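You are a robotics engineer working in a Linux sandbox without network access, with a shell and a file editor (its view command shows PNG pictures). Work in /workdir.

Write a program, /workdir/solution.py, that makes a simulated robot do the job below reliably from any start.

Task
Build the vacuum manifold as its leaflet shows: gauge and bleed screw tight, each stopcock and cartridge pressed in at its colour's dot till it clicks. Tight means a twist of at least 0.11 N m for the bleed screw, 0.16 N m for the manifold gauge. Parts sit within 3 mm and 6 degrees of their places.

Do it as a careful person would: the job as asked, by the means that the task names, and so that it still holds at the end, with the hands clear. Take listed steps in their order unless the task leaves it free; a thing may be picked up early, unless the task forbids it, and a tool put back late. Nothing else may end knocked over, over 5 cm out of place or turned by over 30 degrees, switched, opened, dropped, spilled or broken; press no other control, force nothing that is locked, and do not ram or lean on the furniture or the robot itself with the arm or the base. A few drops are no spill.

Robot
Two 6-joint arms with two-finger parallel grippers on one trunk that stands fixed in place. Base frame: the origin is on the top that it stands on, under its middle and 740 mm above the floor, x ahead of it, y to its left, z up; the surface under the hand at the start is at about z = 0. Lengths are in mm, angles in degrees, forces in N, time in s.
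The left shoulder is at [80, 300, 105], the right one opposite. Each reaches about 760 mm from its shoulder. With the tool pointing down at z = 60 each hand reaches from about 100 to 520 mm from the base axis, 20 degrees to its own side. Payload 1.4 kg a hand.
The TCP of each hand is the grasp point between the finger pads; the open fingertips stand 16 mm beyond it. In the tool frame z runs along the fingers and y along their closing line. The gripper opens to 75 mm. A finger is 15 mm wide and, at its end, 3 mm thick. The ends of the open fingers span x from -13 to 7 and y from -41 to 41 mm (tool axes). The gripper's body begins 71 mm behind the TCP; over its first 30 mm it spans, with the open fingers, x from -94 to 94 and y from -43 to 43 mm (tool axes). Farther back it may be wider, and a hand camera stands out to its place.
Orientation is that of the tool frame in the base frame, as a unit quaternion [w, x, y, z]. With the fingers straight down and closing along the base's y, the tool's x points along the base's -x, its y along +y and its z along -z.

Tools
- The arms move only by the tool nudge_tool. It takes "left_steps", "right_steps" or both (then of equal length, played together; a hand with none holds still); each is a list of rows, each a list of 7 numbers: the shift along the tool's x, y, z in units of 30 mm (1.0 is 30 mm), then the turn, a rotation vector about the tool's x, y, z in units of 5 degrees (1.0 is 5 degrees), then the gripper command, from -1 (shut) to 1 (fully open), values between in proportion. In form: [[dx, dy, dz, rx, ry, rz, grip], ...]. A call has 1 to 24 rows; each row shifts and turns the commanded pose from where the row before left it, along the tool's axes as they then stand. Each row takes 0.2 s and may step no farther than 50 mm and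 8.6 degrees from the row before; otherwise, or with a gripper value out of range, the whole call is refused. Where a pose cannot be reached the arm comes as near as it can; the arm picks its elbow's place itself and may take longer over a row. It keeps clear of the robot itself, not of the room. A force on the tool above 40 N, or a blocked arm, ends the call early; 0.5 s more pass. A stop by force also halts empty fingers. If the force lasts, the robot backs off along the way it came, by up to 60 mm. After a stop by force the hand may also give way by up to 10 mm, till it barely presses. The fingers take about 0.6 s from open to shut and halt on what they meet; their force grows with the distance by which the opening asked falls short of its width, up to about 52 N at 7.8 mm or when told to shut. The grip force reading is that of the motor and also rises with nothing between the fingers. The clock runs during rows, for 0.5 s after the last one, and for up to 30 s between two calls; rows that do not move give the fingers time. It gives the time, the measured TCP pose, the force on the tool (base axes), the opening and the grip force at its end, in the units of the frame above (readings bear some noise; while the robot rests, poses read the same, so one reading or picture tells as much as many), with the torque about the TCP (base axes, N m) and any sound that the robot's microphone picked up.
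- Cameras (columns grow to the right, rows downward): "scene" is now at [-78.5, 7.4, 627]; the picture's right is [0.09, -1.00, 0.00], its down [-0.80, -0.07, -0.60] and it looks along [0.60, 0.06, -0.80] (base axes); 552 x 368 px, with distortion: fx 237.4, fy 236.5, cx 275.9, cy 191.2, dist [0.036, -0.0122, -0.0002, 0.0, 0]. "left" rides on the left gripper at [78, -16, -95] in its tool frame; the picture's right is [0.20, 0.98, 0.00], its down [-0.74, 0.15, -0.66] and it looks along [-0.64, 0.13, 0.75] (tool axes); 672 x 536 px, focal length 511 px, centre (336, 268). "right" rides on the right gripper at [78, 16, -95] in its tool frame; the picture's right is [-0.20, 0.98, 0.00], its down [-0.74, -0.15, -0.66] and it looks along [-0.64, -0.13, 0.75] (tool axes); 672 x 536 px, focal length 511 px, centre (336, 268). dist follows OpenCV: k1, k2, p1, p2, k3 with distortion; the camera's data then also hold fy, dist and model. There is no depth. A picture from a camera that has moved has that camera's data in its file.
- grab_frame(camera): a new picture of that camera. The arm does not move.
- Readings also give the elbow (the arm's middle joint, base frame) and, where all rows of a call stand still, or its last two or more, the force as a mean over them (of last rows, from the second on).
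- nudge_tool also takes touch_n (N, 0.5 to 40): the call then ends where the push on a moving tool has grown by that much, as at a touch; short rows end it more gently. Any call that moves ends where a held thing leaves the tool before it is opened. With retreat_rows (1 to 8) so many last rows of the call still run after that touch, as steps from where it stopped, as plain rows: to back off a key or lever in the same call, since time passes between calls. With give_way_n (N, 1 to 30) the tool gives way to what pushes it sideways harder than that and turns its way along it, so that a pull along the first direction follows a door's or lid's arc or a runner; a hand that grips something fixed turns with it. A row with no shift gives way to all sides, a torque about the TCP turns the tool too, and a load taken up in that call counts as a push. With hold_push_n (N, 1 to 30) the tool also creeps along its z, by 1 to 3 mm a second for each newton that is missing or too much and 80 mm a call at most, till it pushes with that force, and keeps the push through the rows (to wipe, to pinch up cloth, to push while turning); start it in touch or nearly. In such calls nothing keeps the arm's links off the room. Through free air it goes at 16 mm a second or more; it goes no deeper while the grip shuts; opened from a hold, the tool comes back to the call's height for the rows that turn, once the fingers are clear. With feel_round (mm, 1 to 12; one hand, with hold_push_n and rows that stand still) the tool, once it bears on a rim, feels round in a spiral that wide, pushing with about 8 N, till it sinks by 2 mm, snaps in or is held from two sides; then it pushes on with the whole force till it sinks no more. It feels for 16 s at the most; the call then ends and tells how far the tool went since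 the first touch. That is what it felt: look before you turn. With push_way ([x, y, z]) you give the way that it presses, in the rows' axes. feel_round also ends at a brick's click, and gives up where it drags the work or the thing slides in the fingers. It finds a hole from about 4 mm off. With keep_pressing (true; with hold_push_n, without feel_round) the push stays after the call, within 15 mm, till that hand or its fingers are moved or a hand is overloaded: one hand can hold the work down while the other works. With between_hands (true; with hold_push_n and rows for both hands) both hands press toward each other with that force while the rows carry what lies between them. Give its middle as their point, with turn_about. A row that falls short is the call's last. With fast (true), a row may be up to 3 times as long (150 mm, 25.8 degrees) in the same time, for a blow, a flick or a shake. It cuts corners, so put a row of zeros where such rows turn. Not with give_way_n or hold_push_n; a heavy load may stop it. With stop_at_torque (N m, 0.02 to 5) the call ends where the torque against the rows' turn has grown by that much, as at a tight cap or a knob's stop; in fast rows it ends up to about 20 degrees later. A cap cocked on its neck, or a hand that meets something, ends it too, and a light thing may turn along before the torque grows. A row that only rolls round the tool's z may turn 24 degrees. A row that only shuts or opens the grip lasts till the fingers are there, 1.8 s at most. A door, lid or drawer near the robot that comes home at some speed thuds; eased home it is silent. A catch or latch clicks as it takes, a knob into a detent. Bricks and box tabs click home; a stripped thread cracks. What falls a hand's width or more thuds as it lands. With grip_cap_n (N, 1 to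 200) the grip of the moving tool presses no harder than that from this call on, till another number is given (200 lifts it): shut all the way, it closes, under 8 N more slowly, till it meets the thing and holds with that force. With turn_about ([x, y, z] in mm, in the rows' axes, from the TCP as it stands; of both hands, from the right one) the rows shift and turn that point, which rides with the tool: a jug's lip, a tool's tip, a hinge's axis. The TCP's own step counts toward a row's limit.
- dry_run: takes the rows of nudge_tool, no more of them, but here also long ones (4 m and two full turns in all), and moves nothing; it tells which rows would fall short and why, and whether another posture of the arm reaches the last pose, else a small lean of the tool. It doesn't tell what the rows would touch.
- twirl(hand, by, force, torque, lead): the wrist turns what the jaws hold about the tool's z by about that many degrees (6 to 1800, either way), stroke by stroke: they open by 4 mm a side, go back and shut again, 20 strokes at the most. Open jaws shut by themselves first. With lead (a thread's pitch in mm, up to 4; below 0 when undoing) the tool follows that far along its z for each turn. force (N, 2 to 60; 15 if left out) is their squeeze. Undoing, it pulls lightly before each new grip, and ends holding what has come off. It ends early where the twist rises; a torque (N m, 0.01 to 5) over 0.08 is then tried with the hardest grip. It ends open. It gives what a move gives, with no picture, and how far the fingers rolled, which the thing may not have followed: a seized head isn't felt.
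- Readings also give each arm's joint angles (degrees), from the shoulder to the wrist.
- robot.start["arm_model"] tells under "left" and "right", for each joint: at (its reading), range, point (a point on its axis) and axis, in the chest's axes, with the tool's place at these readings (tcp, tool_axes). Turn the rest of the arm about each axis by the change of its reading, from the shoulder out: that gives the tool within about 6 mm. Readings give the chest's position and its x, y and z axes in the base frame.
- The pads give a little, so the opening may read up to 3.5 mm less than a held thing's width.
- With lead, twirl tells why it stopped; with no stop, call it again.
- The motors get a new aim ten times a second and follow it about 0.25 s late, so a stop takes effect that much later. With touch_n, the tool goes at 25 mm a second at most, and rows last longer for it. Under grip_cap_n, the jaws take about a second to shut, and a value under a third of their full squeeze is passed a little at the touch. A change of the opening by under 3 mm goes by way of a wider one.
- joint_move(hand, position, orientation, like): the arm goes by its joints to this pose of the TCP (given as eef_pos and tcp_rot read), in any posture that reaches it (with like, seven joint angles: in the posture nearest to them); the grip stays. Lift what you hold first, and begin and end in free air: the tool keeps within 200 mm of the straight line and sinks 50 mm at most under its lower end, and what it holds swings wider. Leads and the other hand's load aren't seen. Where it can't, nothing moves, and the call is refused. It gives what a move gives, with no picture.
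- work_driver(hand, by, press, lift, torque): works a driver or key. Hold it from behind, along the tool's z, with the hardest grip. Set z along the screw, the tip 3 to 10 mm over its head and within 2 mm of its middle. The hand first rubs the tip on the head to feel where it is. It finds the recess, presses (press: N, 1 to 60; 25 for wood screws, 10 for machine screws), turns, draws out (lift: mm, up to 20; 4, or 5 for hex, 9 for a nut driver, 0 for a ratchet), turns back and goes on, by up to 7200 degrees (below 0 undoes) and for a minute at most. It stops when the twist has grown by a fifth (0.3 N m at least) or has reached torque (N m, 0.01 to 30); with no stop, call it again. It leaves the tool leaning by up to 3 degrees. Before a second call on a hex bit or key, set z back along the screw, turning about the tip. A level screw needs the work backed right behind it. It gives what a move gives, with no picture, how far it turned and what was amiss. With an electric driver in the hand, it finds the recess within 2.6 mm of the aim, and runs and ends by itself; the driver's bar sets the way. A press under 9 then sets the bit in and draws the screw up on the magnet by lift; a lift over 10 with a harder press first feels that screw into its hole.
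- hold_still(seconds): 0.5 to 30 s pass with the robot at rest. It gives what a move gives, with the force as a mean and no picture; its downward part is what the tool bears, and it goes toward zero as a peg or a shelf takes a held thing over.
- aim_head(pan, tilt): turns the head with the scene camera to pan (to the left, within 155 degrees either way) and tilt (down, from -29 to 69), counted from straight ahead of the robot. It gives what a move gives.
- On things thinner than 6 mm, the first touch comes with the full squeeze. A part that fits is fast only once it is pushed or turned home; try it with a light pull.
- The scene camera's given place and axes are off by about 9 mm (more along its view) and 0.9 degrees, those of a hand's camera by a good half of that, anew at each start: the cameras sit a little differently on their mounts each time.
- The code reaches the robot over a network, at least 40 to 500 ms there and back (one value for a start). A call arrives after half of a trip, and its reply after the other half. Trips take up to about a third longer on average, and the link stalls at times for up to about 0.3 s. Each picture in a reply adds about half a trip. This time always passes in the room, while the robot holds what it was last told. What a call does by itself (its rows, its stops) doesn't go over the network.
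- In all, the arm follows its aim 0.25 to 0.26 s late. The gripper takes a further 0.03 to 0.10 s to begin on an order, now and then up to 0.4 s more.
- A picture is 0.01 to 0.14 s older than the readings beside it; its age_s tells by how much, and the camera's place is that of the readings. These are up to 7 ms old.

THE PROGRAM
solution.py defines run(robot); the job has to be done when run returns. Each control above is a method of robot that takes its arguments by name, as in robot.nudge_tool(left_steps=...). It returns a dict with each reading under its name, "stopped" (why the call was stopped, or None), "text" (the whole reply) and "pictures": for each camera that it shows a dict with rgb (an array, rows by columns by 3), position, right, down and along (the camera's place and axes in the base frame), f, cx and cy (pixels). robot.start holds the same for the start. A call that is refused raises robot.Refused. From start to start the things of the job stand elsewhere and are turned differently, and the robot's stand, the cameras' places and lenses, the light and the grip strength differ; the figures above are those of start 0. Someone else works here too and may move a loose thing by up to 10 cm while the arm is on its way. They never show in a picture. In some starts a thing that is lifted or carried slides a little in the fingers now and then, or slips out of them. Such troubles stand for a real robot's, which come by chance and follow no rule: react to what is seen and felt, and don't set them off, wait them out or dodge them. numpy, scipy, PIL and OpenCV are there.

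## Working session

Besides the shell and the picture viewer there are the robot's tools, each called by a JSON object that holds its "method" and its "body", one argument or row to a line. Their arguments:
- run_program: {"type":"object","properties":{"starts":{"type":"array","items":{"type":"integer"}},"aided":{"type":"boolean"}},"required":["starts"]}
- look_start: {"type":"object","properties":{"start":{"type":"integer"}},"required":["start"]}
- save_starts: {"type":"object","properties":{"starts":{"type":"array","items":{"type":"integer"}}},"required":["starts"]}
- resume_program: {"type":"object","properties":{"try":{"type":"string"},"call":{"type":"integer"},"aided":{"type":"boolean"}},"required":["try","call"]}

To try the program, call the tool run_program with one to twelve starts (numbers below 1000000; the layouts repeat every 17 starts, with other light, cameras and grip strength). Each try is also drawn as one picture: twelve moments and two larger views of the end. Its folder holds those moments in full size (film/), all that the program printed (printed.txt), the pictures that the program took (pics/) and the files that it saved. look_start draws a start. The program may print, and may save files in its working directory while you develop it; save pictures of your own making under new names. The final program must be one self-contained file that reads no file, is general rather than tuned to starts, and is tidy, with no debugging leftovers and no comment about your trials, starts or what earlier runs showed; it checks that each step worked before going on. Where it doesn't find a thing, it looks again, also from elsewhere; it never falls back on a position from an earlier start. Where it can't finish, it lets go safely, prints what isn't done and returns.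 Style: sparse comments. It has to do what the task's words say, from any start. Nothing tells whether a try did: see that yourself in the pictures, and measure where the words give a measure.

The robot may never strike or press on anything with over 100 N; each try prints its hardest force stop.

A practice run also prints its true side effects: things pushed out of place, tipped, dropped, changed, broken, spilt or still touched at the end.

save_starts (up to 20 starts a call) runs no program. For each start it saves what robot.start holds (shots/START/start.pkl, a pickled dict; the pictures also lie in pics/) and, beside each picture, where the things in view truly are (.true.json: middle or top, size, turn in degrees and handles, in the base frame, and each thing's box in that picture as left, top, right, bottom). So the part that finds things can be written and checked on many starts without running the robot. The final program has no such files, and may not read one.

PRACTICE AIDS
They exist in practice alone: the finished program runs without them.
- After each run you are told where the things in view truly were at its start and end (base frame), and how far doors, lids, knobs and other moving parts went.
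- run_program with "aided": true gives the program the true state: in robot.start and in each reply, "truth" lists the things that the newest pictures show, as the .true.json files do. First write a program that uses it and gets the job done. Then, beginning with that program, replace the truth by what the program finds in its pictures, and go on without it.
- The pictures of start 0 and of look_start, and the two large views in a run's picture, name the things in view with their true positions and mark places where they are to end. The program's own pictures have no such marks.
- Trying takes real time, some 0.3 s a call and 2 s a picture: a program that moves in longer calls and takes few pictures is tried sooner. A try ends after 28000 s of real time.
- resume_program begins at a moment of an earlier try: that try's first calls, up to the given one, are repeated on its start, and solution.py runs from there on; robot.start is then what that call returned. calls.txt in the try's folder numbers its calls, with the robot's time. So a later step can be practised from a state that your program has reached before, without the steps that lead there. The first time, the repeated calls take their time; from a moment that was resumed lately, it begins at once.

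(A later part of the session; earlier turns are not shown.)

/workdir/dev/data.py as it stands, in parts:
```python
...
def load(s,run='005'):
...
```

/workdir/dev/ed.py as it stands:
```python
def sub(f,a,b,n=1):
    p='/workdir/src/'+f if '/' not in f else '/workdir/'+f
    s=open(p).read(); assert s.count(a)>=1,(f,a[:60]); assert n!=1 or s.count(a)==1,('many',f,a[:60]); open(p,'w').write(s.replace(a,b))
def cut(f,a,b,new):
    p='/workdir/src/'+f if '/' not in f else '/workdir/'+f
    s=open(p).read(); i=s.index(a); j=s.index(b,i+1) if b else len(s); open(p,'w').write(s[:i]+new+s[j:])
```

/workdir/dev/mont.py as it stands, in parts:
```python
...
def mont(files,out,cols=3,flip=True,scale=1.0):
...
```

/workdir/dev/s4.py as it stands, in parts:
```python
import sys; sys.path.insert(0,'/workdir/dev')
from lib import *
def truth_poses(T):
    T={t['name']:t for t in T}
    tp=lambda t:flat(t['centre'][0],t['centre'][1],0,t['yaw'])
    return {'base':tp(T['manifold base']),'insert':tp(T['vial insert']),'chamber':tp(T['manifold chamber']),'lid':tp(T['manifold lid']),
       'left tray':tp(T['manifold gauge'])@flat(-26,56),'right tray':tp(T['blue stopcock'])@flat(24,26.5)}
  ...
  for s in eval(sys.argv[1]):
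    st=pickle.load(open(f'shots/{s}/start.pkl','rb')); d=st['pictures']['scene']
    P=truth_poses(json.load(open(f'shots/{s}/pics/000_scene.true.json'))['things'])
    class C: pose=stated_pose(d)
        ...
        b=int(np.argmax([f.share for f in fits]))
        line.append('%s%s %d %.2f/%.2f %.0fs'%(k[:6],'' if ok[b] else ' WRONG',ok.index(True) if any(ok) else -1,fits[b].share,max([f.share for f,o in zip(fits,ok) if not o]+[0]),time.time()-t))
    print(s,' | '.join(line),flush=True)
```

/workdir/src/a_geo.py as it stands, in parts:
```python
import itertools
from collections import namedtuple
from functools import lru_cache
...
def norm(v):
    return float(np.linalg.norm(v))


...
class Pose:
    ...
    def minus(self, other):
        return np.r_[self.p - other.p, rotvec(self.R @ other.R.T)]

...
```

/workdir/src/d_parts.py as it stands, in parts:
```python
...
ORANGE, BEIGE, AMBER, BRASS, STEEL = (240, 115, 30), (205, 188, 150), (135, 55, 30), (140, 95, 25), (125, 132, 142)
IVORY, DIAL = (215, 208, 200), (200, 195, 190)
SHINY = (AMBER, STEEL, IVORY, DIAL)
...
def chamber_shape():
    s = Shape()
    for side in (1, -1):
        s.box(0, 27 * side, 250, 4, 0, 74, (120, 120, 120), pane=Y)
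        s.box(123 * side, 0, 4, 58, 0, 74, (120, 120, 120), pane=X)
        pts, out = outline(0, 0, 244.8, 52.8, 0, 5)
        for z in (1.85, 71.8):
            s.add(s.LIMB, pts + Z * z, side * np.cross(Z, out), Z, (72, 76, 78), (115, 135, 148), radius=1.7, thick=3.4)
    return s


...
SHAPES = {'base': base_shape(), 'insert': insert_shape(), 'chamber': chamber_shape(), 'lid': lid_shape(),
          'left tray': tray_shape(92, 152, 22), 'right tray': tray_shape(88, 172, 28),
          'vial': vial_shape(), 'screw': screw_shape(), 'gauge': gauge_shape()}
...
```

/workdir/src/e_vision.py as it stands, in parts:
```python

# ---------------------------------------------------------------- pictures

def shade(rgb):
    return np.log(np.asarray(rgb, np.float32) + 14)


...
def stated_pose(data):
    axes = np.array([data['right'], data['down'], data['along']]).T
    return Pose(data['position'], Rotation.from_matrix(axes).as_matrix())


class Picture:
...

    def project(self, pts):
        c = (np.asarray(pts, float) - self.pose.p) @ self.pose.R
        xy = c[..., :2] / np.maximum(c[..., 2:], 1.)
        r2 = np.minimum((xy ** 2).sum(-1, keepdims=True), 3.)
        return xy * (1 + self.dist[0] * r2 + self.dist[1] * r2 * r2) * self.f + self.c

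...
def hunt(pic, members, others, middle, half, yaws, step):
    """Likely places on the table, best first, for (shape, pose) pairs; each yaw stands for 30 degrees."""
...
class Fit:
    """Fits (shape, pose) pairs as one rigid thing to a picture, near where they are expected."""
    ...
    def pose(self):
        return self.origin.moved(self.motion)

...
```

```bash
cd /workdir; python - <<'E'
import sys; sys.path.insert(0,'dev')
from ed import *
sub('a_geo.py',"import itertools\n","import copy\nimport itertools\n")
sub('d_parts.py',"(72, 76, 78), (115, 135, 148), radius","CORD, PANE, radius")
sub('d_parts.py',"IVORY, DIAL = (215, 208, 200), (200, 195, 190)","IVORY, DIAL, CORD, PANE = (215, 208, 200), (200, 195, 190), (72, 76, 78), (115, 135, 148)")
sub('e_vision.py','''    def project(self''','''    def thin_lines(self):
        """A copy that shows nothing but thin dark lines, painted as cords."""
        level = shade(cv2.GaussianBlur(self.rgb, (0, 0), .5)).mean(2)
        dark = np.tanh(cv2.morphologyEx(level, cv2.MORPH_BLACKHAT, np.ones((4, 4), np.uint8)) / .12)
        pic = copy.copy(self)
        pic.rgb, pic.blurs = (PANE + dark[..., None] * np.subtract(CORD, PANE)).astype(np.float32), {}
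        return pic

    def project(self'''.replace('(4, 4)','(5, 5)'))
E
cat > dev/s5.py <<'E'
import sys; sys.path.insert(0,'/workdir/dev')
from s4 import *
rng=np.random.default_rng(0); ims=[]
for s in eval(sys.argv[1]):
    st=pickle.load(open(f'shots/{s}/start.pkl','rb')); d=st['pictures']['scene']
    p=truth_poses(json.load(open(f'shots/{s}/pics/000_scene.true.json'))['things'])['chamber']
    class C: pose=stated_pose(d)
    pic=Picture(d,C).thin_lines(); t=time.time()
    members=[(SHAPES['chamber'],Pose())]
    c=hunt(pic,members,[],(400,0),(140,210),range(-120,-50,30),6)
    fits=[Fit(pic,[(a,q@b) for a,b in members],[],np.diag([7,7,5,.7,.7,4.])**2,rng) for q in c[:8]]
    ok=[norm(f.pose.minus(p)[:2])<35 and abs(f.pose.minus(p)[5])<8 for f in fits]
    b=int(np.argmax([f.share for f in fits]))
    print(s,'%s %d %.2f/%.2f %.0fs'%('' if ok[b] else ' WRONG',ok.index(True) if any(ok) else -1,fits[b].share,max([f.share for f,o in zip(fits,ok) if not o]+[0]),time.time()-t),fits[b].pose.minus(p)[[0,1,5]])
    u=pic.project(p.p+Z*37).astype(int); k=3
    a=cv2.resize(pic.rgb[u[1]-35:u[1]+35,u[0]-70:u[0]+70].astype(np.uint8)*np.uint8(1),None,fx=k,fy=k,interpolation=cv2.INTER_CUBIC); a=cv2.normalize(a,None,0,255,cv2.NORM_MINMAX)
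    for uv,o in zip(fits[b].edges.uv,fits[b].seen):
        cv2.circle(a,tuple(((uv-u+[70.5,35.5])*k).astype(int)),0,(0,255,0) if o else (0,0,255),-1)
    ims.append(a)
mont(ims[:16],'v/a.png',4,False)
E
python dev/s5.py "range(17)"
```

```text
0  2 0.76/0.48 3s [-10.47   5.79  -0.47]
1  0 0.64/0.49 3s [20.39 -0.55  0.37]
2  0 0.80/0.40 4s [13.55 -0.54 -0.13]
3  WRONG 0 0.44/0.44 4s [-207.44   -3.04    0.19]
4  0 0.64/0.41 3s [ -7.28 -18.91  -0.52]
5  0 0.86/0.44 3s [ -5.07 -23.38  -0.94]
6  0 0.72/0.46 3s [-6.57 -2.89  1.73]
7  0 0.86/0.42 4s [ 7.47 -7.75  0.18]
8  1 0.78/0.46 5s [-3.9  -3.17 -0.05]
9  0 0.81/0.45 4s [-13.52  -8.24   1.12]
10  0 0.66/0.47 3s [  3.85 -20.74  -0.12]
11  WRONG -1 0.47/0.47 5s [-56.29  -3.41   0.44]
12  0 0.87/0.35 4s [-10.7   11.67   1.26]
13  0 0.73/0.37 3s [6.31 4.82 0.73]
14  0 0.75/0.31 3s [  0.41 -12.96   0.4 ]
15  0 0.67/0.38 4s [21.59  2.65 -0.38]
16  0 0.80/0.42 4s [-1.21  5.07  0.46]
```

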